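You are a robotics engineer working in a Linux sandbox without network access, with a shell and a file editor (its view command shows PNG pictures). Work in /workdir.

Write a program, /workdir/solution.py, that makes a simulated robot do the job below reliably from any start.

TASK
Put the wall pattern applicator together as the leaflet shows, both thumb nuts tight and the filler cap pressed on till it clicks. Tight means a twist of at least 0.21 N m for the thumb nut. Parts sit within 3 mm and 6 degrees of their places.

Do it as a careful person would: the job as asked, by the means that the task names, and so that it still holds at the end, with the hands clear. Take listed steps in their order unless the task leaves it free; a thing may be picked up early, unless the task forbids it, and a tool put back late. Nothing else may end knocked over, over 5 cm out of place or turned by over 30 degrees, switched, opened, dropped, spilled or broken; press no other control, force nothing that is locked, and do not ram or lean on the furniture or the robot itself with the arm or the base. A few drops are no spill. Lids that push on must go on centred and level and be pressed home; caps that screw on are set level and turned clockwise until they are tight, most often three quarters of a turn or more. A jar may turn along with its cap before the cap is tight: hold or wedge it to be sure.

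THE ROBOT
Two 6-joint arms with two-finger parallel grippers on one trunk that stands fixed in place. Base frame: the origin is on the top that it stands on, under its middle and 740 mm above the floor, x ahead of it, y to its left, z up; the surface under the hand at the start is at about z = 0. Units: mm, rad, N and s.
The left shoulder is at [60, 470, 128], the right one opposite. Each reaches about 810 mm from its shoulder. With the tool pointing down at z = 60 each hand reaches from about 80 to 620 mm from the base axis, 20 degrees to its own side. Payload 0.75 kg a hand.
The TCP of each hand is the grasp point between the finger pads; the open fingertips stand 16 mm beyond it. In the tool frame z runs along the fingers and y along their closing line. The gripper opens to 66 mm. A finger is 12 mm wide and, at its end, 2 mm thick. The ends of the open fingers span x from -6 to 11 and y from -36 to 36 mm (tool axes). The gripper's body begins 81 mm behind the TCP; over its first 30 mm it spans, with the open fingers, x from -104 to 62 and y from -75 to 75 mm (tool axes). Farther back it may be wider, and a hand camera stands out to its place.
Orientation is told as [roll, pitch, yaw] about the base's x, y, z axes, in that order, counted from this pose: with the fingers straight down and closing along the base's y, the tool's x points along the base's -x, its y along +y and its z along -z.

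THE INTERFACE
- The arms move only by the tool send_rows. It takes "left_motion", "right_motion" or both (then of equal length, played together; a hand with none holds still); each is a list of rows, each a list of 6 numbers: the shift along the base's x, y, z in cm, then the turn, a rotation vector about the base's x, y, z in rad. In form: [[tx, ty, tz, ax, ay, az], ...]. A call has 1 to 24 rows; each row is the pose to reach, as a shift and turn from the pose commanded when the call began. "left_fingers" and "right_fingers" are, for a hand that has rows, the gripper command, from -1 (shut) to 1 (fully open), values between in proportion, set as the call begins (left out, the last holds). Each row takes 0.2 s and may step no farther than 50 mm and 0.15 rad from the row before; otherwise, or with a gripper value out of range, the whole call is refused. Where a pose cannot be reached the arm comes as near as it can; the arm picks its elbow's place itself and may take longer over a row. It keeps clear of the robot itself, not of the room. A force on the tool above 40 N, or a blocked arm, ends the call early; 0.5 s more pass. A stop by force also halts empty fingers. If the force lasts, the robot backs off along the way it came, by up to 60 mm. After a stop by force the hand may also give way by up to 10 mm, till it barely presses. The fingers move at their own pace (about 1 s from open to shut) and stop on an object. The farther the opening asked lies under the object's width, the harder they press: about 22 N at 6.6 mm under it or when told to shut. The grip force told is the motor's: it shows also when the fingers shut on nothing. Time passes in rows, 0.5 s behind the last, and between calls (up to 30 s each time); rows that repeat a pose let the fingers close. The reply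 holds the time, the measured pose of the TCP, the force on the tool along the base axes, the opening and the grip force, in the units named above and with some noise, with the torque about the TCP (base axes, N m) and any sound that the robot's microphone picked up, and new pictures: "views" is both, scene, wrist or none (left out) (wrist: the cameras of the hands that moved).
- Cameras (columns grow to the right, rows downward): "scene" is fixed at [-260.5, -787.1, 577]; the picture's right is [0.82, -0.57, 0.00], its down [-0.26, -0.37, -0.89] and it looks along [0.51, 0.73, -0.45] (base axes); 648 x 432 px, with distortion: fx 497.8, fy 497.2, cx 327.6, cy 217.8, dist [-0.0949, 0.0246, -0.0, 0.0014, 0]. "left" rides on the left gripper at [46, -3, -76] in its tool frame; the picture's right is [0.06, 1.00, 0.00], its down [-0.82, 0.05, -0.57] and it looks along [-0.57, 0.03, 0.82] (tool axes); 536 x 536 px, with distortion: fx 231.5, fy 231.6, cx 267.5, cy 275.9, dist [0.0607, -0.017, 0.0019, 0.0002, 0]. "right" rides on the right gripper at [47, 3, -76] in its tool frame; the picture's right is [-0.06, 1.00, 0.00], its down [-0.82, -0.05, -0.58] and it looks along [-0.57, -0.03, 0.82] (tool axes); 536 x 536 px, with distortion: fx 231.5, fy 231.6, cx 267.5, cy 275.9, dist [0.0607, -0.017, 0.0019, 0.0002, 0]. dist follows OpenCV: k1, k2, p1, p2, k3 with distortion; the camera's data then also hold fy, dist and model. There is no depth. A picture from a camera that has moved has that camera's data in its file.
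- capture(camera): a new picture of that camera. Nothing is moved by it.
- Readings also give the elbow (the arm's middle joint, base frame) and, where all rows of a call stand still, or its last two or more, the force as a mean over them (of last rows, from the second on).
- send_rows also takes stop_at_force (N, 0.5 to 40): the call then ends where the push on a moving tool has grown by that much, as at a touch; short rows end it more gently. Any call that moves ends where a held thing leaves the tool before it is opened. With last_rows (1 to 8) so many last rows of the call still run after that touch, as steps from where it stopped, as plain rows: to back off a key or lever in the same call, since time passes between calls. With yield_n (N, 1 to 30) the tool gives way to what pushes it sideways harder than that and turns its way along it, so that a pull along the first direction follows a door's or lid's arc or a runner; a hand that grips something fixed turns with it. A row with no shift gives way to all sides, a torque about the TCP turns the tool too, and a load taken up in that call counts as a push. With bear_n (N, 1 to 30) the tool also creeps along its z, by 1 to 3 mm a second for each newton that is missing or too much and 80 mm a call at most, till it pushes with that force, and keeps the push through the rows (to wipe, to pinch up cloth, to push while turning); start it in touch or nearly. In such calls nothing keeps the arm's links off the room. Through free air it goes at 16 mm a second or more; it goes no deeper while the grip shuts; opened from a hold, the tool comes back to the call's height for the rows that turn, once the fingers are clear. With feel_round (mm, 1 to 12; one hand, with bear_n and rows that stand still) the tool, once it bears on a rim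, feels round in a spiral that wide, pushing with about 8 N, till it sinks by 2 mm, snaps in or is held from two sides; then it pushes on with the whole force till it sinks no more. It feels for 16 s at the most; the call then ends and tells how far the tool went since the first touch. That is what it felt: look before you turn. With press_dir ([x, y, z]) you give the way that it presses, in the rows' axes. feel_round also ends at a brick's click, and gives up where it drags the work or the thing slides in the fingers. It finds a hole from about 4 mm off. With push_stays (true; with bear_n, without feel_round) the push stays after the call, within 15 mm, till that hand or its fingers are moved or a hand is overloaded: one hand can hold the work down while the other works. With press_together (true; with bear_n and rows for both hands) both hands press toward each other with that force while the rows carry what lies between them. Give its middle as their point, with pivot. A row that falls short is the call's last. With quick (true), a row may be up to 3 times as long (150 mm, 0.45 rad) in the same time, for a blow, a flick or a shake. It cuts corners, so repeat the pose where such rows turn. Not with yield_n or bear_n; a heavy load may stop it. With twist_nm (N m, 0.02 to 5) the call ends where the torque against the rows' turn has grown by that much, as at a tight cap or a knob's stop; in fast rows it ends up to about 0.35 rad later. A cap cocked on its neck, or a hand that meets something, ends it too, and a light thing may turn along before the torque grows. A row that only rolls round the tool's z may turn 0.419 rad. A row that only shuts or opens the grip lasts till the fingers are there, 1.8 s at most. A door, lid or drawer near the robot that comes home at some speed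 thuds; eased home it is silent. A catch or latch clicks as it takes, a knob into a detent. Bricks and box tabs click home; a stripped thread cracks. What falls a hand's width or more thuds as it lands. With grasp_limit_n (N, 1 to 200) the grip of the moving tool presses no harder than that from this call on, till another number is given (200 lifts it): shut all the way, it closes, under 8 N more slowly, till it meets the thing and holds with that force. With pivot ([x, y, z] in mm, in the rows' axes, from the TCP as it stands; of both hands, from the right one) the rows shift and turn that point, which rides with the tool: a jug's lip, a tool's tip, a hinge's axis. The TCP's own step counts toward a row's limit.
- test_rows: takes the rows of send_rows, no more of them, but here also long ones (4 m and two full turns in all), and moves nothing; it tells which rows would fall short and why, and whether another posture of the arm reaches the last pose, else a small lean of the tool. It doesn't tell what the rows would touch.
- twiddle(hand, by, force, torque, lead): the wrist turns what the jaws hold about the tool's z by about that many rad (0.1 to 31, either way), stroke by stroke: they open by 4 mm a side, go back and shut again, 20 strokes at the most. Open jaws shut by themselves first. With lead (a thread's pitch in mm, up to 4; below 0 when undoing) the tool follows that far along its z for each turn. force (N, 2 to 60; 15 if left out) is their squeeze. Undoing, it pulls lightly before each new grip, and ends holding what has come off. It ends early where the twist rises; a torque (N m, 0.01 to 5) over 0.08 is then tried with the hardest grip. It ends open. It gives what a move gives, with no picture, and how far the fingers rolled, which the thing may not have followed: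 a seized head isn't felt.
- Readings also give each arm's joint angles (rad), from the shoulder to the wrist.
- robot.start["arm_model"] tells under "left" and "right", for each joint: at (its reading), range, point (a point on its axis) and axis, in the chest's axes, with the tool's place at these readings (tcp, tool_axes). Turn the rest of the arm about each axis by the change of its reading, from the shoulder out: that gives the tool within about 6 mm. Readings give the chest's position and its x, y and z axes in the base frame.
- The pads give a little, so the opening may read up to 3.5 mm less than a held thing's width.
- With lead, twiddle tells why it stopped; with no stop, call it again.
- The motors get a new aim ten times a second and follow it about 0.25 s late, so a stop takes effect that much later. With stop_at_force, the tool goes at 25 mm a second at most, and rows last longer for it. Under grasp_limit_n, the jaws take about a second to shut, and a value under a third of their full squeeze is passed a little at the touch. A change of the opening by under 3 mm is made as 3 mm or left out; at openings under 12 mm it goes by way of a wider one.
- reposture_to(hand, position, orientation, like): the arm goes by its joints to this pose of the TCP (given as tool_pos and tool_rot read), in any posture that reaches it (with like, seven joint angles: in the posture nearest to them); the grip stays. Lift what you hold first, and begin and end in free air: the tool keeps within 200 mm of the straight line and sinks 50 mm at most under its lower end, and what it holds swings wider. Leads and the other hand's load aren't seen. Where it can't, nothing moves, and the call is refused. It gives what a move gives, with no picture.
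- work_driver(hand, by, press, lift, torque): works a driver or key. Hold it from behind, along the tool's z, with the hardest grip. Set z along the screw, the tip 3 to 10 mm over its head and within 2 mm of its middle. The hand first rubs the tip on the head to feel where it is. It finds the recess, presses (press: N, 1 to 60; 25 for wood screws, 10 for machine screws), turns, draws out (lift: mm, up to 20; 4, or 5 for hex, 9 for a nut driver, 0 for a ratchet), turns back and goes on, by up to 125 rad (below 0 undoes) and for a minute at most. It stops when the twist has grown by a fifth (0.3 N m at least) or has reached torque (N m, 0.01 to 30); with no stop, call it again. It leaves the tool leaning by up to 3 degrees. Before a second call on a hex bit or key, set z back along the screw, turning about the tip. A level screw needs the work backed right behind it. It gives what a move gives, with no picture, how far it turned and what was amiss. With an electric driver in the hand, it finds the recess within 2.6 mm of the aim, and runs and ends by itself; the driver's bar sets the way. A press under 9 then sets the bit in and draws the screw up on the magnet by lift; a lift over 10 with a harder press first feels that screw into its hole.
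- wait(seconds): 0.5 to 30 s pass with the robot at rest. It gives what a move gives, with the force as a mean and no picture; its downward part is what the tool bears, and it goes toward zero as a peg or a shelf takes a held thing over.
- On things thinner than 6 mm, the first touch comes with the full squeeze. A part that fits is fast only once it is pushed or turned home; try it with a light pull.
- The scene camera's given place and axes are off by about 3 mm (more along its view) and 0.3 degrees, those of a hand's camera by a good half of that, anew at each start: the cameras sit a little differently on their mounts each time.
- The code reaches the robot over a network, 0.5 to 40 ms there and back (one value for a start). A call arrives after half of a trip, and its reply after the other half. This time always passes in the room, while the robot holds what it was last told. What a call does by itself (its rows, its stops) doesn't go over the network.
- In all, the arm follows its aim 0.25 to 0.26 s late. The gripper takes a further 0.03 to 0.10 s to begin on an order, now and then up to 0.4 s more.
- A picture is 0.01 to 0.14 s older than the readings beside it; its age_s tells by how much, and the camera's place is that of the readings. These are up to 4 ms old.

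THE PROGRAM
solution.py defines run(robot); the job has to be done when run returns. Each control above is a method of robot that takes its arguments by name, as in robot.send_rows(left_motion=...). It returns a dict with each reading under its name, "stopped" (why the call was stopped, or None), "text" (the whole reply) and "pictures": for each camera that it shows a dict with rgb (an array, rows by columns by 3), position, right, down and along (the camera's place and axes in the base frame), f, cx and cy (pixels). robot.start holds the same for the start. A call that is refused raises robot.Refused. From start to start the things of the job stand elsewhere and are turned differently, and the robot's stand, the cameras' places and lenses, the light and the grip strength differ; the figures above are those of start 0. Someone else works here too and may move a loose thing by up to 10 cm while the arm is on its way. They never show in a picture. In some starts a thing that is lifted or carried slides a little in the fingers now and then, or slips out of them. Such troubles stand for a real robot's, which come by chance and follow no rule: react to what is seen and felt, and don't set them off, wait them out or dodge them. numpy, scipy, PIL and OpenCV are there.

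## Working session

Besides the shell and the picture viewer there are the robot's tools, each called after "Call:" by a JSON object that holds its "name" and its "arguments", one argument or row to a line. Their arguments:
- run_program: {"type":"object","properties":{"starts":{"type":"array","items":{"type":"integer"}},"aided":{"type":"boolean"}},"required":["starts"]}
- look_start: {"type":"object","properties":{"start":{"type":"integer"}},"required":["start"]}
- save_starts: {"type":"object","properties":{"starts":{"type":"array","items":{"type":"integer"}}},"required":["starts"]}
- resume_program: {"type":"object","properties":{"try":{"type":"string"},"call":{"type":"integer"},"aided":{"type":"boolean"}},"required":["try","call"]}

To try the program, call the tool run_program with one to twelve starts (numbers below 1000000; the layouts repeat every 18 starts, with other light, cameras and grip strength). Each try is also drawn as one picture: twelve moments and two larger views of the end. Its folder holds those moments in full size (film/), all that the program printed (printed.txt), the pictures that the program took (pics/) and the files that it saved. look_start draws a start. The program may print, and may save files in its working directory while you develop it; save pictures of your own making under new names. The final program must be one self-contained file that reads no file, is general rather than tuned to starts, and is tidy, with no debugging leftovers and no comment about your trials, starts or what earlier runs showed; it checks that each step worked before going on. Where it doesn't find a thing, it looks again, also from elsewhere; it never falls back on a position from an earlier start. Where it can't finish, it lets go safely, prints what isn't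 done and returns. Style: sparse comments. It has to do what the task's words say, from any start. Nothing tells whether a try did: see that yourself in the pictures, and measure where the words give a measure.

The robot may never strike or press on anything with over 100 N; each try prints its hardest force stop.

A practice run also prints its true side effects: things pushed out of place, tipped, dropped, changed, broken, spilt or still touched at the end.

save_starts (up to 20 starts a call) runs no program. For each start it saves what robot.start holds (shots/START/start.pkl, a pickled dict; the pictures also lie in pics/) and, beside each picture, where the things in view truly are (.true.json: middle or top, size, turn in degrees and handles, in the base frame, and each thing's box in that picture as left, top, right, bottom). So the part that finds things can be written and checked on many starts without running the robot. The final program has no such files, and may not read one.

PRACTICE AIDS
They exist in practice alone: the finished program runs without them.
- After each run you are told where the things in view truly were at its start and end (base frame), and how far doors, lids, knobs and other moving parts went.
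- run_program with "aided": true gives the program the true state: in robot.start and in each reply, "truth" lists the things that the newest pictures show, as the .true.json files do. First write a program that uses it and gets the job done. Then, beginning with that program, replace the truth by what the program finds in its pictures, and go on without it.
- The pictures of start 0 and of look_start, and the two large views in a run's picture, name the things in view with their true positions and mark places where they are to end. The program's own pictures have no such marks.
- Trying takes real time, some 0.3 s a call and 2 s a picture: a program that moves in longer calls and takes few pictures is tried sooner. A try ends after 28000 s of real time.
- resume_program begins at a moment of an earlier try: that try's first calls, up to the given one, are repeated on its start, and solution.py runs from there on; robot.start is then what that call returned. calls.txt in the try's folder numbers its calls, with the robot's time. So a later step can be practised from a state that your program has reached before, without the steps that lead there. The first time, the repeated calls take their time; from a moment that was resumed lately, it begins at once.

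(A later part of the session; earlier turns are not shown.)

```bash
cd /workdir && cat p/0_base.py p/1_arm.py
```

```text
"""Assembles the wall pattern applicator with two arms and their wrist cameras.

Lengths are in mm, angles in rad, poses are 4x4 matrices in the base frame.
"""
import copy
import itertools
import math
from collections import namedtuple
from functools import cached_property

import cv2
import numpy as np
from scipy.optimize import least_squares
from scipy.spatial import ConvexHull, KDTree
from scipy.spatial.transform import Rotation

X, Y, Z = np.eye(3)
DEG = math.pi / 180
norm = np.linalg.norm


class Trouble(Exception):
    """A step did not work out."""


# ---------------------------------------------------------------- poses

def shift(x=0.0, y=0.0, z=0.0):
    M = np.eye(4)
    M[:3, 3] = x, y, z
    return M


def turn(vector):
    M = np.eye(4)
    M[:3, :3] = cv2.Rodrigues(np.array(vector, float))[0]
    return M


def exp(d):
    M = turn(d[3:])
    M[:3, 3] = d[:3]
    return M


def log(M):
    return np.r_[M[:3, 3], Rotation.from_matrix(M[:3, :3]).as_rotvec()]


def inv(M):
    N = np.eye(4)
    N[:3, :3] = M[:3, :3].T
    N[:3, 3] = -M[:3, 3] @ M[:3, :3]
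    return N


def apply(M, points):
    return np.asarray(points, float) @ M[:3, :3].T + M[:3, 3]


def placed(M, point):
    """The orientation of M at another point."""
    N = M.copy()
    N[:3, 3] = point
    return N


def apart(A, B):
    """Distance and angle between two poses."""
    cos = (np.sum(A[:3, :3] * B[:3, :3]) - 1) / 2
    return norm(A[:3, 3] - B[:3, 3]), math.acos(min(1, max(-1, cos)))


DOWN = turn(math.pi * Y)


# ---------------------------------------------------------------- kinematics

SIDE = {"left": -1, "right": 1}
UPPER, FORE, HAND = math.hypot(59.5, 300), 300.0, 199.8
CRANK = math.atan2(59.5, 300)
LOW = np.array([-3.0, -1.75, 0.33, -2.9, 0.25, -2.97])
HIGH = np.array([3.0, 1.2, 3.03, 2.9, 2.15, 2.97])
STIFFNESS = np.array([43, 265, 190, 78, 37, 10.4])  # N m per rad


def shoulder(side):
    return np.array([60.0, -470.0 * SIDE[side], 128.0])


def forward(side, q):
    s = SIDE[side]
    return (shift(*shoulder(side)) @ turn(s * q[0] * Z) @ turn(q[1] * Y) @ shift(59.5, 0, 300)
            @ turn(q[2] * Y) @ shift(z=FORE) @ turn(s * q[3] * Z) @ turn(q[4] * Y)
            @ turn(s * q[5] * Z) @ shift(z=HAND))


def inverse(side, M):
    s = SIDE[side]
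    x, y, z = M[:3, 3] - HAND * M[:3, 2] - shoulder(side)
    cos = (x * x + y * y + z * z - UPPER ** 2 - FORE ** 2) / (2 * UPPER * FORE)
    if abs(cos) > 1:
        return None
    bend, waist = math.acos(cos), math.atan2(y, x)
    lift = math.atan2(math.hypot(x, y), z) - math.atan2(FORE * math.sin(bend), UPPER + FORE * cos)
    ca, sa, cb, sb = math.cos(waist), math.sin(waist), math.cos(lift + bend), math.sin(lift + bend)
    W = np.array([[ca * cb, sa * cb, -sb], [-sa, ca, 0], [ca * sb, sa * sb, cb]]) @ M[:3, :3]
    return np.array([s * waist, lift - CRANK, bend + CRANK, s * math.atan2(W[1, 2], W[0, 2]),
                     math.acos(min(1, max(-1, W[2, 2]))), s * math.atan2(W[2, 1], -W[2, 0])])


def levers(q):
    """How far the upper arm, the forearm and the hand each reach out."""
    pitch = q[1] + q[2]
    return np.array([UPPER * math.sin(q[1] + CRANK), FORE * math.sin(pitch),
                     HAND * (math.sin(pitch) * math.cos(q[4]) + math.cos(pitch) * math.cos(q[3]) * math.sin(q[4]))])


def sag(q):
    """How far each joint's aim has to lead it to bear the arm's weight."""
    upper, fore, hand = levers(q)
    return -1e-5 * np.array([0, 6.4 * upper + 2.9 * fore + 1.1 * hand, 3.6 * fore + 1.7 * hand, 0, 3.3 * hand, 0])


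def friction(q):
    """Half of each joint's dead band; it grows with the load on the joint."""
    upper, fore, _ = levers(q)
    return 1e-3 * np.array([5.2, 1.5 + 0.023 * max(upper + fore, 150), 1.3 + 0.026 * max(fore, 120), 2.5, 2.0, 3.0])


# ---------------------------------------------------------------- one arm

HOP = [(9, 2), (16, 6), (16, 6), (11, 3), (7, 0), (3, 0), (1, 0), (0, 0), (0, 0), (0, 0)]


def way_out(tool):
    """The most upward direction that runs along the pads."""
    way = Z - tool[2, 1] * tool[:3, 1] - 0.01 * tool[:3, 2]
    return way / norm(way)


class Arm:
    """Moves one arm by its true, calibrated tool pose, making up for the joints' friction."""

    def __init__(self, robot, side):
        self.robot, self.side = robot, side
        self.read(robot.start)
        self.command = placed(DOWN, forward(side, self.q + sag(self.q))[:3, 3])
        self.checks = 2  # how many moves have borne out the commanded pose
        self.fix = np.zeros(15)  # joint offsets, base shift, flange error
        self.sightings = []
        self.mount = inv(self.reading) @ camera_pose(robot.start["pictures"][side])
        self.load = self.hold = self.held = None  # the part in the fingers, how it was taken, its pose in the tool's axes
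        self.parked = False

    def read(self, reply):
        side = self.side
        M = shift(*reply[side + "_tool_pos"])
        M[:3, :3] = Rotation.from_euler("xyz", reply[side + "_tool_rot"]).as_matrix()
        self.reading = M @ DOWN
        self.q = np.delete(reply[side + "_joint angles"], 2)
        finer = inverse(side, self.reading)
        if finer is not None and np.abs(finer - self.q).max() < 0.01:
            self.q = finer
        self.width = reply[side + "_gripper_width"]
        self.squeeze = reply[side + "_gripper_force"]
        self.force = np.array(reply[side + "_contact_force"])
        self.twist = -np.dot(reply[side + "_moment"], self.reading[:3, 2])
        self.stopped, self.text = reply["stopped"], reply["text"]

    def tool(self, q=None, fix=None):
        q = self.q if q is None else q
        fix = self.fix if fix is None else fix
        return shift(*fix[6:9]) @ forward(self.side, q + fix[:6]) @ exp(fix[9:])

    def solve(self, M, slack=0.0):
        """Joint readings that put the tool at M, or None."""
        q = inverse(self.side, shift(*-self.fix[6:9]) @ M @ inv(exp(self.fix[9:])))
        if q is None:
            return None
        q -= self.fix[:6]
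        return q if (q > LOW - slack).all() and (q < HIGH + slack).all() else None

    def aim(self):
        aim = inverse(self.side, self.command)
        return self.q + sag(self.q) if aim is None else aim

    def send(self, poses, opening=None, **options):
        start, self.command = self.command, poses[-1]
        options[self.side + "_motion"] = [[float(v) for v in (*(M - start)[:3, 3] / 10, *log(M @ inv(start))[3:])]
                                          for M in poses]
        if opening is not None:
            options[self.side + "_fingers"] = float(np.clip(opening / 33 - 1, -1, 1))
        try:
            self.read(self.robot.send_rows(**options))
        except self.robot.Refused as refusal:
            self.command = start
            raise Trouble(str(refusal)) from None
        short = self.stopped or "out of reach" in self.text
        if short or "bear_n" in options:
            self.command, self.checks = forward(self.side, self.q + sag(self.q)), 1
        if self.load:
            self.load.pose = self.tool() @ self.held
            if self.width < self.hold.width - 5 or "left the tool" in str(self.stopped):
                self.load.known, self.load = False, None
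                raise Trouble("it slipped out of the fingers")
        if short:
            raise Trouble(self.stopped or "the arm fell short")

    def play(self, aims, **options):
        """Sends the joints' aims as rows, with more rows between those that lie too far apart."""
        last, poses = self.aim(), []
        for aim in aims:
            distance, angle = apart(poses[-1] if poses else self.command, forward(self.side, aim))
            n = 1 + int(max(distance / 46, angle / 0.138))
            poses += [forward(self.side, last + (aim - last) * (k + 1) / n) for k in range(n)]
            last = aim
        for k in range(0, len(poses), 24):
            self.send(poses[k:k + 24], **options)

    def relax(self, **options):
        self.play([self.q + sag(self.q)], **options)

    def follow(self, path, **options):
        """Runs through joint vectors, one a row, each joint's aim leading it by its friction."""
        start = mark = self.q
        way, aims = np.zeros(6), []
        lead = np.clip(self.aim() - start - sag(start), -friction(start), friction(start))
        for q in path:
            moving = np.abs(q - mark) > 2e-4
            way = np.where(moving, np.sign(q - mark), way)
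            mark = np.where(moving, q, mark)
            lead = np.where(moving, way * friction(q), lead)
            aims.append(q + sag(q) + lead)
        self.play(aims, **options)
        slid = (way * (self.q - start) > 3e-4) | (np.abs(np.array(path) - start).max(0) > 0.02)
        self.checks += slid.sum() / 6
        self.command = forward(self.side, aims[-1] + slid * (self.q - path[-1]) / min(max(self.checks, 1), 6))

    def paced(self, way, step):
        """Samples way(0..1) into rows of at most step mm that ease out at the end."""
        ts = np.linspace(0, 1, 13)
        poses = [self.tool(way(t)) for t in ts]
        gaps = [apart(a, b) for a, b in zip(poses, poses[1:])]
        run = np.r_[0, np.cumsum([max(d / step, a / 0.1) + 1e-9 for d, a in gaps])]
        ease = min(0.7, run[-1] / 2)
        marks = np.linspace(0, run[-1] - ease, math.ceil(run[-1] - ease) + 1)[1:]
        return [way(t) for t in np.interp([*marks, run[-1] - 0.3 * ease, run[-1], run[-1]], run, ts)]

    def straight(self, start, goal, step=30):
        twist = log(goal @ inv(start))[3:]

        def way(t):
            q = self.solve(placed(turn(t * twist) @ start, (1 - t) * start[:3, 3] + t * goal[:3, 3]), 0.07)
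            if q is None:
                raise Trouble("out of reach")
            return q
        return self.paced(way, step)

    def line(self, goal, step=30, **options):
        self.follow(self.straight(self.tool(), goal, step), **options)

    def arc(self, start, goal):
        return self.paced(lambda t: start + t * (goal - start), 36)

    def swing(self, q, **options):
        self.follow(self.arc(self.q, q), **options)

    def step(self, shifts, twist=(0, 0, 0), **options):
        """Rows as plain shifts of the commanded pose."""
        turned = placed(turn(twist) @ self.command, self.command[:3, 3])
        self.send([shift(*move) @ turned for move in shifts], **options)

    def slide(self, move, **options):
        n = min(20, 1 + int(norm(move) / 2.5))
        self.step([move * min(1, (k + 1) / n) for k in range(n + 2)], **options)

    def align(self, goal, at=(0, 0, 0), within=0.5, angle=0.02, tries=6):
        """Corrects the pose by hops that always end the same way, which leaves the joints' friction the same."""
        side = turn(heading(self, goal[:3, 3]) * Z)[:3, 1]
        for k in range(tries):
            tool = self.tool()
            twist = log(goal @ inv(tool))[3:]
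            miss = apply(goal, at) - apply(tool, at)
            if k and norm(miss * [1, 1, 0.3]) < within + 0.08 * k and (norm(twist) < angle or k > 3):
                break
            twist *= norm(twist) > 0.8 * angle and k in (1, 3)
            move = (0.7 if k > 1 else 1) * miss - np.cross(twist, tool[:3, :3] @ at) + 3 * (k == 0) * Z
            self.step([move + up * Z + aside * side for up, aside in HOP], twist)
        return apply(self.tool(), at) - apply(goal, at)

    def withdraw(self, distance, way=None, **options):
        way = way_out(self.tool()) if way is None else way
        self.line(shift(*distance * way) @ self.tool(), 12, **options)

    def roll(self, angle, pace, **options):
        """Turns about the tool's axis, clockwise as seen from the wrist for a positive angle."""
        n = max(1, math.ceil(abs(angle) / pace))
        self.send([self.command @ turn(angle * (k + 1) / n * Z) for k in range(n)], **options)

    def spring(self, at, force):
        """The change of the joints' aims that makes this point of the tool push with that force."""
        point = apply(self.tool(), at)
        return np.array([(apply(self.tool(self.q + 1e-4 * e), at) - point) @ force * 10 for e in np.eye(6)]) / STIFFNESS

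    def grip(self, opening, **options):
        self.send([self.command], opening, **options)

    def look(self):
        return View(self, self.robot.capture(camera=self.side)["pictures"][self.side])
```

```bash
cd /workdir && cat p/7_job.py | head -330
```

```text
# ---------------------------------------------------------------- the job

STEPS = [*((BLOCK, shift(x, s * RAIL, 44)) for s in (1, -1) for x in (52, 0, -52)),
         (SPONGE, shift(0, 0, 60.5)), (PATTERN, shift(-52, 0, 60.5)), (SCOOP, shift(52, 0, 60.5)),
         (WIPER, shift(SLOT, 0, 40.5)),
         *((BAR, shift(0, s * RAIL, 70)) for s in (1, -1)),
         *((NUT, shift(STUD, s * RAIL, 80)) for s in (1, -1)),
         (CAP, shift(*NECK, TOP))]
SURVEY = [(-15, 260, 0), (35, 200, 0), (85, 240, 0), (88, 410, 0), (60, 400, 0), (52, 480, 25), (30, 480, 25),
          (25, 400, 0), (5, 440, 25)]
FRAME_VIEWS = [(330, 10, 0, 0), (250, 15, -18, -50), (240, 0, 10, -100), (260, 35, 0, -20),
               (250, 15, 18, 50), (240, 0, -10, 100), (240, 20, 0, 150)]
Move = namedtuple("Move", "cost arm hold end")


def rest_pose(arm):
    return around_shoulder(arm, -25, 210, 300)


class Job:
    def __init__(self, robot):
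        self.arms = [Arm(robot, side) for side in SIDE]
        self.parts = [Part(kind) for kind, _ in STEPS] + [Part(STAND)]
        self.frame, self.clutter, self.goal = None, [], (None, None)
        self.letdowns = []  # where a kind of part seemed to be and was not
        self.snags = []  # the arms' goals when something went wrong

    def known(self, *but):
        return [part for part in self.parts if part.known and part not in but]

    def things(self, *but):
        fixed = [(TRUNK, np.eye(4)), (FRAME, self.frame), (SURROUNDINGS, self.frame)]
        return fixed + [(part.shape, part.pose) for part in self.known(*but)] + [(c, np.eye(4)) for c in self.clutter]

    def blinds(self, *but):
        return [solid for part in self.known(*but) for solid in moved(part.shape.solids, part.pose)]

    # ---- getting to know the place

    def survey(self, arm):
        views = []
        for azimuth, radius, tilt in SURVEY:
            arm.swing(arm.solve(around_shoulder(arm, azimuth, radius, 300, tilt)), opening=66)
            views.append(arm.look())
        arm.swing(arm.solve(rest_pose(arm)))
        return views

    def prepare(self):
        for arm in self.arms:
            arm.swing(arm.solve(rest_pose(arm)), opening=66)
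        survey, closer = [], []
        for arm in self.arms:
            survey += self.survey(arm)
            find_mount(arm, survey[-len(SURVEY):])
        for view in survey:
            view.update()
        rough = frame_outline(survey)
        if rough is None:
            raise Trouble("the frame is not to be seen")
        guesses = [rough @ turn(k * math.pi / 2 * Z) @ shift(-26) for k in range(4)]
        for arm in self.arms:
            for distance, tilt, lean, spin in FRAME_VIEWS:
                q = viewpoint(arm, rough[:3, 3] + TOP * Z, distance, tilt, lean, spin)
                if q is not None:
                    arm.swing(q)
                    closer.append(arm.look())
                    seen = sight_frame(closer[-1], guesses, len(arm.sightings) < 3)
                    if seen is not None:
                        self.frame = calibrate(self.arms, seen if self.frame is None else self.frame)
                        guesses = [self.frame]
            arm.swing(arm.solve(rest_pose(arm)))
            arm.parked = True
            if len(arm.sightings) < 3:
                raise Trouble("the frame is not recognised")
        for view in survey:
            view.update()
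            if view.shows(apply(self.frame, FRAME.points)).mean() > 0.5:
                sight_frame(view, guesses, False)
        self.frame = calibrate(self.arms, self.frame)
        for view in survey + closer:
            view.update()
        self.take_stock(Overview(survey + closer))

    def take_stock(self, overview):
        for kind in SPONGE, PATTERN, SCOOP, STAND, WIPER, BAR, CAP, NUT, BLOCK:
            self.identify([part for part in self.parts if part.kind is kind and not part.known], overview)
        self.clutter = overview.clutter(self.things())

    def identify(self, missing, overview, raised=()):
        """Gives the missing parts, all of one kind, the likeliest poses that no known part explains."""
        if not missing:
            return
        kind, blinds = missing[0].kind, moved(FRAME.solids, self.frame)
        found = candidates(kind, len(missing), overview, (*kind.lifts, *raised), self.things(), blinds)
        for stand in self.known():
            if kind is WIPER and stand.kind is STAND:
                score, pose = recognise(kind, [stand.pose @ shift(z=5.5) @ kind.rests[0]], overview.views,
                                        blinds + moved(stand.shape.solids, stand.pose))
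                found.append((score + 0.15, pose))
        found = [(merit - 0.15 * sum(k is kind and norm(at - M[:3, 3]) < 20 for k, at in self.letdowns), M)
                 for merit, M in found]
        for merit, pose in sorted(found, key=lambda pair: -pair[0]):
            others = [part for part in self.known() if part.kind is not STAND or kind is not WIPER]
            if missing and merit > 0.62 and not any(Part(kind, pose).meets(other) for other in others):
                part, *missing = missing
                part.pose, part.known = pose, True
                trace_log("found", kind.name, merit, part.middle, pose[2, :3], truth_near(part.middle))
                for shape in self.clutter:
                    shape.cloud = shape.cloud[norm(shape.cloud - part.middle, axis=1) > part.shape.radius + 12]

    def seek(self, part):
        """Looks for a part round where it last was, then all over the table."""
        heights = (20, 45, 60, 85)
        if part.pose is not None:
            point, views = part.middle * [1, 1, 0], []
            arm = min(self.arms, key=lambda arm: norm(point - shoulder(arm.side)))
            for distance, tilt, lean, spin in (320, 0, 0, 0), (280, 10, -15, -70), (280, 10, 15, 70):
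                q = viewpoint(arm, point, distance, tilt, lean, spin)
                if q is not None and room(arm.tool(q), 66, self.things()) > 20:
                    self.travel(arm, arm.tool(q), opening=66)
                    views.append(arm.look())
            if views:
                self.identify([part], Overview(views, point[:2], (240, 240)), heights)
        if not part.known:
            for arm in self.arms:
                self.park(arm)
            self.identify([part], Overview([view for arm in self.arms for view in self.survey(arm)]), heights)
        if not part.known:
            part.pose = None
            raise Trouble("it is nowhere to be seen")

    # ---- moving about

    def aloft(self, arm, tool, height):
        """Poses within reach above this one, with hand and load at that height; the nearest first."""
        points = [*finger_corners(arm.width), PALM_CORNERS]
        if arm.load:
            points.append(apply(arm.held, arm.load.shape.cloud))
        M = shift(z=max(0, height - apply(tool, np.concatenate(points))[:, 2].min())) @ tool
        azimuth = heading(arm, tool[:3, 3])
        shifts = [shift(*turn((azimuth + a * DEG) * Z)[:3, 0] * back) for back in (10, 20, 35, 60, 90, 130)
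                  for a in (180, 0, 120, -120)]
        return itertools.islice((S @ M for S in (np.eye(4), *shifts) if arm.solve(S @ M, 0.05) is not None), 8)

    def gap(self, arm, tool, things):
        """How far the hand and its load stay from the things, up to 15 mm."""
        least = min(15, room(tool, arm.width, things))
        if arm.load:
            points = apply(tool @ arm.held, arm.load.shape.cloud[::5])
            least = min(least, *(clearance(shape.solids, apply(inv(M), points)) for shape, M in things))
        return least

    def route(self, arm, goal):
        """Joint vectors that lead straight to a near goal, or else up, across and down to it."""
        things = self.things(arm.load) + [(OTHER_HAND, other.tool()) for other in self.arms if other is not arm]
        start, dice = arm.tool(), np.random.default_rng(len(self.snags))

        def clear(path, *ends):
            least = 0.7 * min(self.gap(arm, M, things) for M in ends) - 0.5
            return all(self.gap(arm, arm.tool(q), things) > least for q in path)

        def straight(a, b):
            try:
                path = arm.straight(a, b)
            except Trouble:
                return None
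            return path if clear(arm.straight(a, b, 12), a, b) else None

        distance, angle = apart(start, goal)
        if distance < 110 and angle < 0.6 and not arm.load and (direct := straight(start, goal)):
            return direct
        for height in 108, 150, 210, 280:
            rise = next((path for up in self.aloft(arm, start, height) if (path := straight(start, up))), None)
            over = next((over for over in self.aloft(arm, goal, height) if straight(over, goal)), None)
            if rise is None or over is None:
                continue
            first, last = rise[-1], arm.solve(over, 0.07)
            for k in range(14):
                via = first + dice.random(6) * (last - first) + dice.normal([0, -0.2, 0.1, 0, 0, 0], [0.2] * 3 + [0] * 3)
                across = arm.arc(first, via.clip(LOW, HIGH))[:-2] + arm.arc(via.clip(LOW, HIGH), last) if k else arm.arc(first, last)
                lowest = min(arm.tool(q)[2, 3] for q in across)
                if lowest > min(arm.tool(first)[2, 3], over[2, 3]) - 20 and clear(across, arm.tool(first), over):
                    return rise[:-2] + across[:-1] + arm.straight(over, goal)
        raise Trouble("there is no clear way")

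    def park(self, arm):
        if not arm.parked:
            arm.follow(self.route(arm, rest_pose(arm)))
            arm.parked = True

    def travel(self, arm, goal, **options):
        for other in self.arms:
            if other is not arm and not other.load:
                self.park(other)
        self.goal = arm, goal
        path = self.route(arm, goal)
        arm.parked = False
        arm.follow(path, **options)

    # ---- planning

    def effort(self, arm, tool):
        """The arm's strain at this pose, and more where something like it went wrong before."""
        cost = strain(arm, tool)
        gaps = [apart(tool, M) for other, M in self.snags if other is arm and cost is not None]
        return cost and cost + sum(distance < 40 and angle < 0.3 for distance, angle in gaps)

    def moves(self, choice, ends):
        """Every way of either arm to use one of these holds at one of these poses, easiest first."""
        tools = [(hold, end, end @ hold.pose) for hold in choice for end in ends]
        found = [Move(cost + hold.cost, arm, hold, end) for hold, end, tool in tools
                 if tool[2, 2] < -0.55 and abs(tool[2, 1]) < 0.65
                 for arm in self.arms if (cost := self.effort(arm, tool)) is not None]
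        return sorted(found, key=lambda move: move.cost)

    def roomy(self, part, move, seated=False):
        tool, things = move.end @ move.hold.pose, self.things(part)
        if seated:
            return passable(shift(z=part.kind.loose) @ tool, move.hold.width + 3, things, 0.5)
        return passable(tool, move.hold.width + 8, things, 1.0)

    def takes(self, part):
        """The moves that could pick the part up; an arm that is already there keeps its way."""
        found = []
        for move in self.moves(part.kind.holds, [part.pose]):
            distance, angle = apart(move.arm.tool(), part.pose @ move.hold.pose)
            found.append(move._replace(cost=move.cost + min(0.5, distance / 1000 + angle)))
        return sorted(found, key=lambda move: move.cost)

    def straight_in(self, part, takes, puts):
        """The easiest move that both picks the part up and seats it, or None."""
        take = {(move.arm, id(move.hold)): move for move in takes}
        pairs = [(take[put.arm, id(put.hold)], put) for put in puts if (put.arm, id(put.hold)) in take]
        blocked = set()
        for first, put in sorted(pairs, key=lambda pair: pair[0].cost + pair[1].cost):
            if first.cost + put.cost - put.hold.cost < 5.5 and id(put.hold) not in blocked:
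                if not self.roomy(part, first):
                    blocked.add(id(put.hold))
                elif self.roomy(part, put, True):
                    return put
        return None

    def some(self, part, moves, count, seated=False):
        return list(itertools.islice((move for move in moves if self.roomy(part, move, seated)), count))

    def places(self, part, rest):
        """Poses for the part on free table that lies well within both arms' reach."""
        cloud = np.concatenate([apply(M, shape.cloud) for shape, M in self.things(part)])
        taken, outline = KDTree(cloud[cloud[:, 2] < 120, :2]), apply(rest, part.shape.cloud[::3])
        grid = sorted(itertools.product(range(80, 460, 20), range(-340, 341, 20)), key=lambda p: math.hypot(p[0] - 170, p[1]))
        spots, poses = [], []
        for spot in grid:
            if len(spots) < 16 and math.hypot(*spot) > 115 and all(math.dist(spot, other) > 35 for other in spots):
                turned = (shift(*spot) @ turn(yaw * DEG * Z) for yaw in range(0, 360, 30))
                free = [M @ rest for M in turned if taken.query(apply(M, outline)[:, :2])[0].min() > 20]
                spots += [spot] * bool(free)
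                poses += free
        return poses

    def relay(self, part, takes, puts):
        """The move to a free place from which the part is easier to seat, turning it upright on the way."""
        def usable(hold, rest):
            tool = rest @ hold.pose
            return tool[2, 2] < -0.55 and abs(tool[2, 1]) < 0.55 and room(tool, hold.width + 8, []) > 1

        kind = part.kind
        for level, rest in enumerate(kind.steady):
            if level and rest[2, 2] < part.pose[2, 2] - 0.5:
                break
            firsts = self.some(part, (move for move in takes if usable(move.hold, rest)), 10)
            seconds = self.some(part, puts, 6, True) if level == 0 else [
                Move(hold.cost, arm, hold, None) for hold in kind.holds for arm in self.arms if usable(hold, rest)
                and any(usable(hold, other) for other in kind.steady if other[2, 2] > rest[2, 2] + 0.5)][:12]
            options = []
            for pose in self.places(part, rest) if firsts else []:
                both = [[move._replace(cost=move.cost + cost, end=pose) for move in moves
                         if (cost := self.effort(move.arm, pose @ move.hold.pose)) is not None] for moves in (firsts, seconds)]
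                if all(both):
                    options.append([min(moves, key=lambda move: move.cost) for moves in both])
            for pair in sorted(options, key=lambda pair: pair[0].cost + pair[1].cost):
                if all(self.roomy(part, move) and room(move.end @ move.hold.pose, 66, [(TRUNK, np.eye(4))], False) > 25
                       for move in pair):
                    return pair[0]
        raise Trouble("there is no way to hold it")

    def meeting(self, part, takes, puts):
        """The moves of the two arms that pass the wiper from one to the other."""
        takes, puts, options = self.some(part, takes, 8), self.some(part, puts, None, True), []
        pairs = [(take.cost + put.cost - min(gap, 45) / 15, take, put) for take in takes for put in puts
                 if take.arm is not put.arm and (gap := room(take.hold.pose, 66, [(OTHER_HAND, put.hold.pose)], False)) > 20]
        for x, y, yaw, roll in itertools.product((220, 300), (-100, 0, 100), range(0, 360, 20), (-45, 45)):
            pose, known = shift(x, y, 190) @ turn(yaw * DEG * Z) @ turn(roll * DEG * Y), {}
            for cost, *pair in pairs:
                for move in pair:
                    if id(move) not in known:
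                        known[id(move)] = self.effort(move.arm, pose @ move.hold.pose)
                costs = [known[id(move)] for move in pair]
                if None not in costs:
                    options.append((cost + sum(costs) + 2 * max(costs), pose, *pair))
        for _, pose, take, put in sorted(options, key=lambda option: option[0]):
            if all(room(pose @ move.hold.pose @ shift(z=-back), 66, self.things(part)) > 30
                   for move in (take, put) for back in (0, 90)):
                return take._replace(end=pose), put
        raise Trouble("there is no way to hold it")

    # ---- handling

    def sight(self, arm, part, tool):
        """Measures the part from two places on the way down to it."""
        sides = ((50, 30), (50, -30), (50, 0)) if part.kind.long else ((0, 60), (0, -60), (50, 0), (-50, 0))
        aside = [shift(z=65) @ tool @ shift(x, y, -back) for back in (15, 60) for x, y in (*sides, (0, 0))]
        above = [shift(z=z) @ tool @ shift(z=-back) for z, back in ((35, 0), (30, 15), (50, 0), (50, 30))]
        views = []
        for poses, least in (aside, 15), (above, 6):
            for M in [M for M in poses if arm.solve(M) is not None and room(M, 66, self.things()) > least][:1]:
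                self.travel(arm, M, opening=66)
                views.append(arm.look())
        self.goal = arm, tool
        if not views:
            raise Trouble("there is no room for the hand")
        found = measure(part, views, self.blinds(part))
        trace_log("pick", part, views[-1], found, log(inv(part.pose) @ found.pose))
        if found.score < 0.55:
            part.known = False
            self.letdowns.append((part.kind, part.pose[:3, 3]))
            raise Trouble("it is not where it was")
        part.pose = found.pose
```

```bash
cd /workdir && cat p/7_job.py | tail -n +331; cat p/8_run.py
```

```text
    def pick(self, arm, part, hold, way=None):
        tool = part.pose @ hold.pose
        way = way_out(tool) if way is None else way
        openings = [min(66, hold.width + more) for more in (16, 12, 8)]
        opening = max(openings, key=lambda w: min(4, round(room(tool, w, self.things(part)), 1)))
        above = (apply(part.pose, part.shape.cloud) @ way).max() - apply(tool, 16.6 * Z) @ way
        above = min(above, 24) + 3 if opening < hold.width + 16 else 12
        arm.grip(opening)
        self.travel(arm, shift(*max(28, above + 8) * way) @ tool)
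        self.goal = arm, tool
        arm.line(shift(*(above + 5) * way) @ tool, 10)
        miss = arm.align(shift(*above * way) @ tool, 12 * Z, 0.8)
        edgewise = hold.width > 40 and part.kind is WIPER  # the thin blade is caught only with the tips on the table
        arm.slide(-(above + miss @ way + 5 * edgewise) * way)
        if edgewise:
            arm.relax()
        arm.grip(0)
        trace_log("gripped", arm.width, arm.squeeze, log(inv(tool) @ arm.tool()))
        if not hold.width - 4 < arm.width < hold.width + 2:
            arm.grip(opening)
            raise Trouble("the grip missed")
        slip = log(shift(z=-12) @ inv(arm.tool()) @ tool @ shift(z=12)) * [1, 0, 1, 0, 1, 0]
        arm.load, arm.hold, arm.held = part, hold, shift(z=12) @ exp(slip) @ shift(z=-12) @ inv(hold.pose)

    def see_load(self, arm, view):
        """Measures how the part sits in the fingers."""
        part, pads = arm.load, view.tool @ shift(2, 0, 11)
        options = dict(blinds=moved(FRAME.solids, self.frame), axes=pads)
        guess = view.tool @ arm.held
        found = fit(part.shape, guess, [view], [0.4, 0.2, 0.4, 0.006, 0.015, 0.006], (3, 2, 1.5), **options)
        if found.score < 0.8 or part.kind.long:
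            swing = 0.04 if part.kind.long else 0.15
            slides = [pads @ shift(x, 0, z) @ turn(k * swing * Y) @ inv(pads) @ guess
                      for x in (-3, 0, 3) for z in (-3, 0, 3) for k in range(-2, 3)]
            other = best_fit(part.shape, slides, [view], [2, 0.2, 2, 0.006, 0.1, 0.006], **options)
            trace_log("slide?", part, view, other, log(inv(pads) @ other.pose @ inv(guess) @ pads))
            if other.score > found.score + 0.12:
                found = other
        trace_log("load", part, view, found, log(inv(pads) @ found.pose @ inv(guess) @ pads))
        arm.held = inv(view.tool) @ found.pose
        part.pose = found.pose

    def see_frame(self, view):
        found = fit(FRAME, self.frame, [view], [1.5, 1.5, 1.5, 0.004, 0.004, 0.004], blinds=self.blinds(),
                    axes=placed(np.eye(4), view.tool[:3, 3]))
        trace_log("frame", None, view, found, log(inv(view.tool) @ found.pose @ inv(self.frame) @ view.tool))
        return found.pose

    def release(self, arm, gap, way=None):
        arm.load = None
        arm.grip(arm.hold.width + gap)
        arm.withdraw(30, way)

    def put_down(self, arm, pose):
        part = arm.load
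        self.travel(arm, shift(z=20) @ pose @ inv(arm.held))
        self.see_load(arm, arm.look())
        arm.line(shift(z=8) @ pose @ inv(arm.held), 10)
        for _ in range(6):
            before = part.pose[2, 3]
            arm.slide(-2.5 * Z)
            if before - part.pose[2, 3] < 1.2 and part.pose[2, 3] - pose[2, 3] < 4:
                break
        trace_log("put", part.pose[:3, 3] - pose[:3, 3], arm.force)
        arm.relax()
        self.release(arm, 12)
        part.pose = placed(pose, (*part.pose[:2, 3], pose[2, 3]))

    def hand_over(self, giver, pose, taker, hold):
        part = giver.load
        self.travel(giver, pose @ inv(giver.held))
        self.see_load(giver, giver.look())
        tool = part.pose @ hold.pose
        self.travel(taker, tool @ shift(30, 0, -90), opening=66)
        views = [taker.look()]
        taker.line(tool @ shift(z=-35))
        views.append(taker.look())
        guesses = [part.pose @ shift(x, y, z) for x, y, z in itertools.product((-4, 0, 4), repeat=3)]
        found = best_fit(part.shape, guesses, views, [4, 4, 4, 0.03, 0.1, 0.03], axes=part.pose @ shift(z=30),
                         blinds=moved(finger_solids(giver.width), giver.tool()))
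        trace_log("offered", part, views[-1], found, log(inv(part.pose) @ found.pose))
        if found.score > 0.5:
            part.pose = found.pose
        self.pick(taker, part, hold, -(part.pose @ hold.pose)[:3, 2])
        giver.load = None
        giver.grip(66)
        giver.withdraw(60, -giver.tool()[:3, 2])
        taker.withdraw(30, -taker.tool()[:3, 2])

    def fetch(self, part, seat):
        """Takes the part in a grip that suits its seat; returns the arm and the seat as turned for that grip."""
        puts = self.moves(part.kind.grips, [self.frame @ seat @ twin for twin in part.kind.twins])
        sighted = None
        for _ in range(14):
            if not part.known:
                self.seek(part)
            takes = self.takes(part)
            move = put = self.straight_in(part, takes, puts)
            if put is None and part.kind is WIPER:
                move, put = self.meeting(part, takes, puts)
            elif put is None:
                move = self.relay(part, takes, puts)
            tool = part.pose @ move.hold.pose
            trace_log("plan", part.kind.name, move is put, move.arm.side, move.cost, tool[2, :3], move.end[:3, 3], move.end[2, :3])
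            distance, angle = apart(sighted[1], tool) if sighted and sighted[0] is move.arm else (np.inf, 0)
            if distance > 25 or angle > 0.6:
                self.sight(move.arm, part, tool)
                sighted = move.arm, tool
                continue
            self.pick(move.arm, part, move.hold)
            move.arm.withdraw(25)
            if put is None:
                self.put_down(move.arm, move.end)
                sighted = None
                continue
            if put is not move:
                self.hand_over(move.arm, move.end, put.arm, put.hold)
            return put.arm, inv(self.frame) @ put.end
        raise Trouble("there is no way to bring it")

    # ---- putting parts in

    def line_up(self, arm, seat):
        """Brings the load above its seat and returns that seat as seen from there."""
        height = arm.load.kind.entry
        self.travel(arm, shift(z=height + 14) @ self.frame @ seat @ inv(arm.held))
        view = arm.look()
        self.see_load(arm, view)
        goal = self.see_frame(view) @ seat
        arm.line(shift(z=height + 7) @ goal @ inv(arm.held), 10)
        return goal

    def insert(self, arm, seat):
        """Gets the load started in its seat and returns where that seat is."""
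        part, entry = arm.load, arm.load.kind.entry
        for k, offset in enumerate([(0, 0), (0, 0), (1.3, 0), (-1.3, 0), (0, 1.3), (0, -1.3)]):
            if k % 3 == 0:
                goal = self.line_up(arm, seat)
            miss = arm.align(shift(*offset, entry + 2.5) @ goal @ inv(arm.held), arm.held[:3, 3],
                             angle=min(0.02, 0.5 / part.shape.radius))
            trace_log("aligned", miss, log(inv(goal) @ part.pose)[3:] / DEG)
            arm.slide(-(7.5 + miss[2]) * Z)
            trace_log("entered", log(inv(goal) @ part.pose) * [1, 1, 1, 57, 57, 57], arm.force)
            if part.pose[2, 3] - goal[2, 3] > entry - 2.5 and part.kind in (WIPER, BAR):
                self.feel(arm, goal)
            if part.pose[2, 3] - goal[2, 3] < entry - 2.5:
                return goal
            arm.line(shift(z=entry + 7) @ goal @ inv(arm.held), 10)
        raise Trouble("it does not go in")

    def feel(self, arm, goal):
        """Rubs the load on the rim of its seat until it drops in."""
        arm.send([arm.command] * 2, bear_n=6, feel_round=4, press_dir=[0, 0, -1])
        trace_log("felt", log(inv(goal) @ arm.load.pose) * [1, 1, 1, 57, 57, 57], arm.force, say(arm))

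    def sink(self, arm, goal):
        part = arm.load
        arm.slide((goal[2, 3] + part.kind.loose - part.pose[2, 3]) * Z)
        trace_log("sunk", log(inv(goal) @ part.pose) * [1, 1, 1, 57, 57, 57], arm.force)
        if part.kind in (SPONGE, PATTERN, SCOOP):  # a collar may rest on the frame's wall
            start = shift(z=-2) @ goal @ inv(arm.held)
            arm.follow([arm.solve(shift(*y * goal[:3, 1]) @ start, 0.07) for y in (0, 1, 2, 3, 3, 1, -1, -2, -3, -3, -1, 0, 0)])
            trace_log("rubbed", log(inv(goal) @ part.pose) * [1, 1, 1, 57, 57, 57], arm.force)
        for _ in range(2):
            if part.pose[2, 3] - goal[2, 3] > part.kind.loose + 1.5:
                arm.slide(-3 * Z)
                trace_log("more", log(inv(goal) @ part.pose) * [1, 1, 1, 57, 57, 57], arm.force)
        arm.relax()

    def screw_down(self, arm, goal):
        """Runs the nut down its stud stroke by stroke and tightens it."""
        nut, width, way = arm.load, arm.hold.width, SIDE[arm.side]
        arm.slide(-5 * Z)
        arm.load, nut.pose, turned = None, goal, 0
        for _ in range(14):
            start = arm.q[5]
            try:
                arm.roll(2.7 - way * start, 0.4 if turned < 27 else 0.23, twist_nm=0.15)
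            except Trouble:
                if "torque" not in str(arm.stopped):
                    raise
            met, turned = arm.stopped, turned + abs(arm.q[5] - start)
            trace_log("stroke", turned, apply(inv(goal) @ arm.tool(), 16.6 * Z), arm.width, arm.twist, met)
            if met or turned < 6:
                arm.relax()
            arm.grip(width + 12)
            arm.roll(-2.7 - way * arm.q[5], 0.4)
            if met or norm(apply(inv(goal) @ arm.tool(), 16.6 * Z)[:2]) > 2:
                upright = placed(turn(np.cross(arm.tool()[:3, 2], -Z)) @ arm.tool(), goal[:3, 3] + 25 * Z)
                arm.align(upright, 12 * Z, 0.7)
            arm.grip(0)
            if arm.width < width - 4:
                raise Trouble("the nut is not between the fingers")
            if met and self.tighten(arm):
                return
        raise Trouble("the nut does not get tight")

    def tighten(self, arm):
        """Winds the wrist up against the nut; tells whether the nut took the whole twist."""
        for _ in range(10):
            arm.send([arm.command @ turn(0.015 * Z)] * 3)
            trace_log("twist", arm.twist, arm.q[5] * 1e3)
            if arm.twist > 0.4:
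                arm.relax()
                return True
        return False

    def press_home(self, arm, cap, goal):
        """Presses on the middle of the cap with the shut fingertips until it clicks."""
        top, azimuth = goal[:3, 3] + 18 * Z, heading(arm, goal[:3, 3])
        ways = [placed(outward(azimuth, tilt * DEG), top) @ shift(*-FINGER[1]) for tilt in (15, 25, 35)]
        tool = next((M for M in ways if (cost := strain(arm, M)) is not None and cost < 2), ways[-1])
        self.travel(arm, shift(z=20) @ tool, opening=0)
        arm.align(shift(z=5) @ tool, FINGER[1])
        arm.slide(-7 * Z)
        try:
            while "heard" not in arm.text and arm.force[2] < 37 and apply(arm.tool(), FINGER[1])[2] > top[2] - 9:
                arm.play([arm.aim() + arm.spring(FINGER[1], -4 * Z)] * 3)
                trace_log("press", apply(arm.tool(), FINGER[1]) - top, arm.force, say(arm))
        except Trouble:
            pass
        clicked = "snap" in arm.text or "click" in arm.text
        arm.relax()
        arm.withdraw(35)
        arm.grip(66)
        return clicked

    def check(self, arm, part, seat):
        """Looks whether the part sits in its seat."""
        view = arm.look()
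        goal = self.see_frame(view) @ seat
        blinds = moved(FRAME.solids, self.frame) + self.blinds(part)
        found = best_fit(part.shape, [shift(z=z) @ goal for z in (0, 3, 6)], [view], [0.6, 0.6, 4, 0.03, 0.03, 0.02],
                         blinds=blinds)
        trace_log("seen", part, view, found, log(inv(goal) @ found.pose))
        trace_log("truth", truth_near(part.middle))
        part.pose = self.frame @ seat

    def seat(self, part, seat):
        arm, seat = self.fetch(part, seat)
        goal = self.insert(arm, seat)
        if part.kind is NUT:
            self.screw_down(arm, goal)
        else:
            self.sink(arm, goal)
        self.release(arm, 6)
        if part.kind is CAP and not any(self.press_home(arm, part, goal) for _ in range(3)):
            raise Trouble("it does not click")
        self.check(arm, part, seat)
        part.seated = True

    def mount(self, kind, seat):
        """Puts a part of that kind into the seat, trying again after a mishap."""
        point = apply(self.frame @ seat, (0, 0, 0))
        for attempt in range(8):
            loose = [part for part in self.parts if part.kind is kind and not part.seated]
            part = min(loose, key=lambda part: (part.known, norm(part.middle - point) if part.known else 0))
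            try:
                return self.seat(part, seat)
            except Trouble as trouble:
                trace_log("TROUBLE", kind.name, trouble)
                if attempt == 7:
                    raise
                self.snags.append(self.goal)
                self.empty_hands()

    def empty_hands(self):
        """Backs the hands out and sets down what they hold."""
        for arm in self.arms:
            try:
                if not arm.parked:
                    arm.relax()
                    if not arm.load:
                        arm.grip(min(66, arm.width + 8))
                    arm.withdraw(35)
                if arm.load:
                    self.set_aside(arm)
            except Trouble as trouble:
                trace_log("TROUBLE in empty_hands", trouble)

    def set_aside(self, arm):
        part = arm.load
        rest = max(part.kind.rests, key=lambda M: -(M @ inv(arm.held))[2, 2] + 0.3 * M[2, 2])
        moves = self.moves([arm.hold], self.places(part, rest))
        for move in self.some(part, (move for move in moves if move.arm is arm), 1):
            self.put_down(arm, move.end)


def run(robot):
    job, done = Job(robot), 0
    try:
        job.prepare()
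        for kind, seat in STEPS:
            job.mount(kind, seat)
            done += 1
    except Trouble as trouble:
        print(f"Stopped: {trouble}. Not done:", ", ".join(kind.name for kind, _ in STEPS[done:]))
        job.empty_hands()
    for arm in job.arms:
        if job.frame is not None:
            job.park(arm)
```

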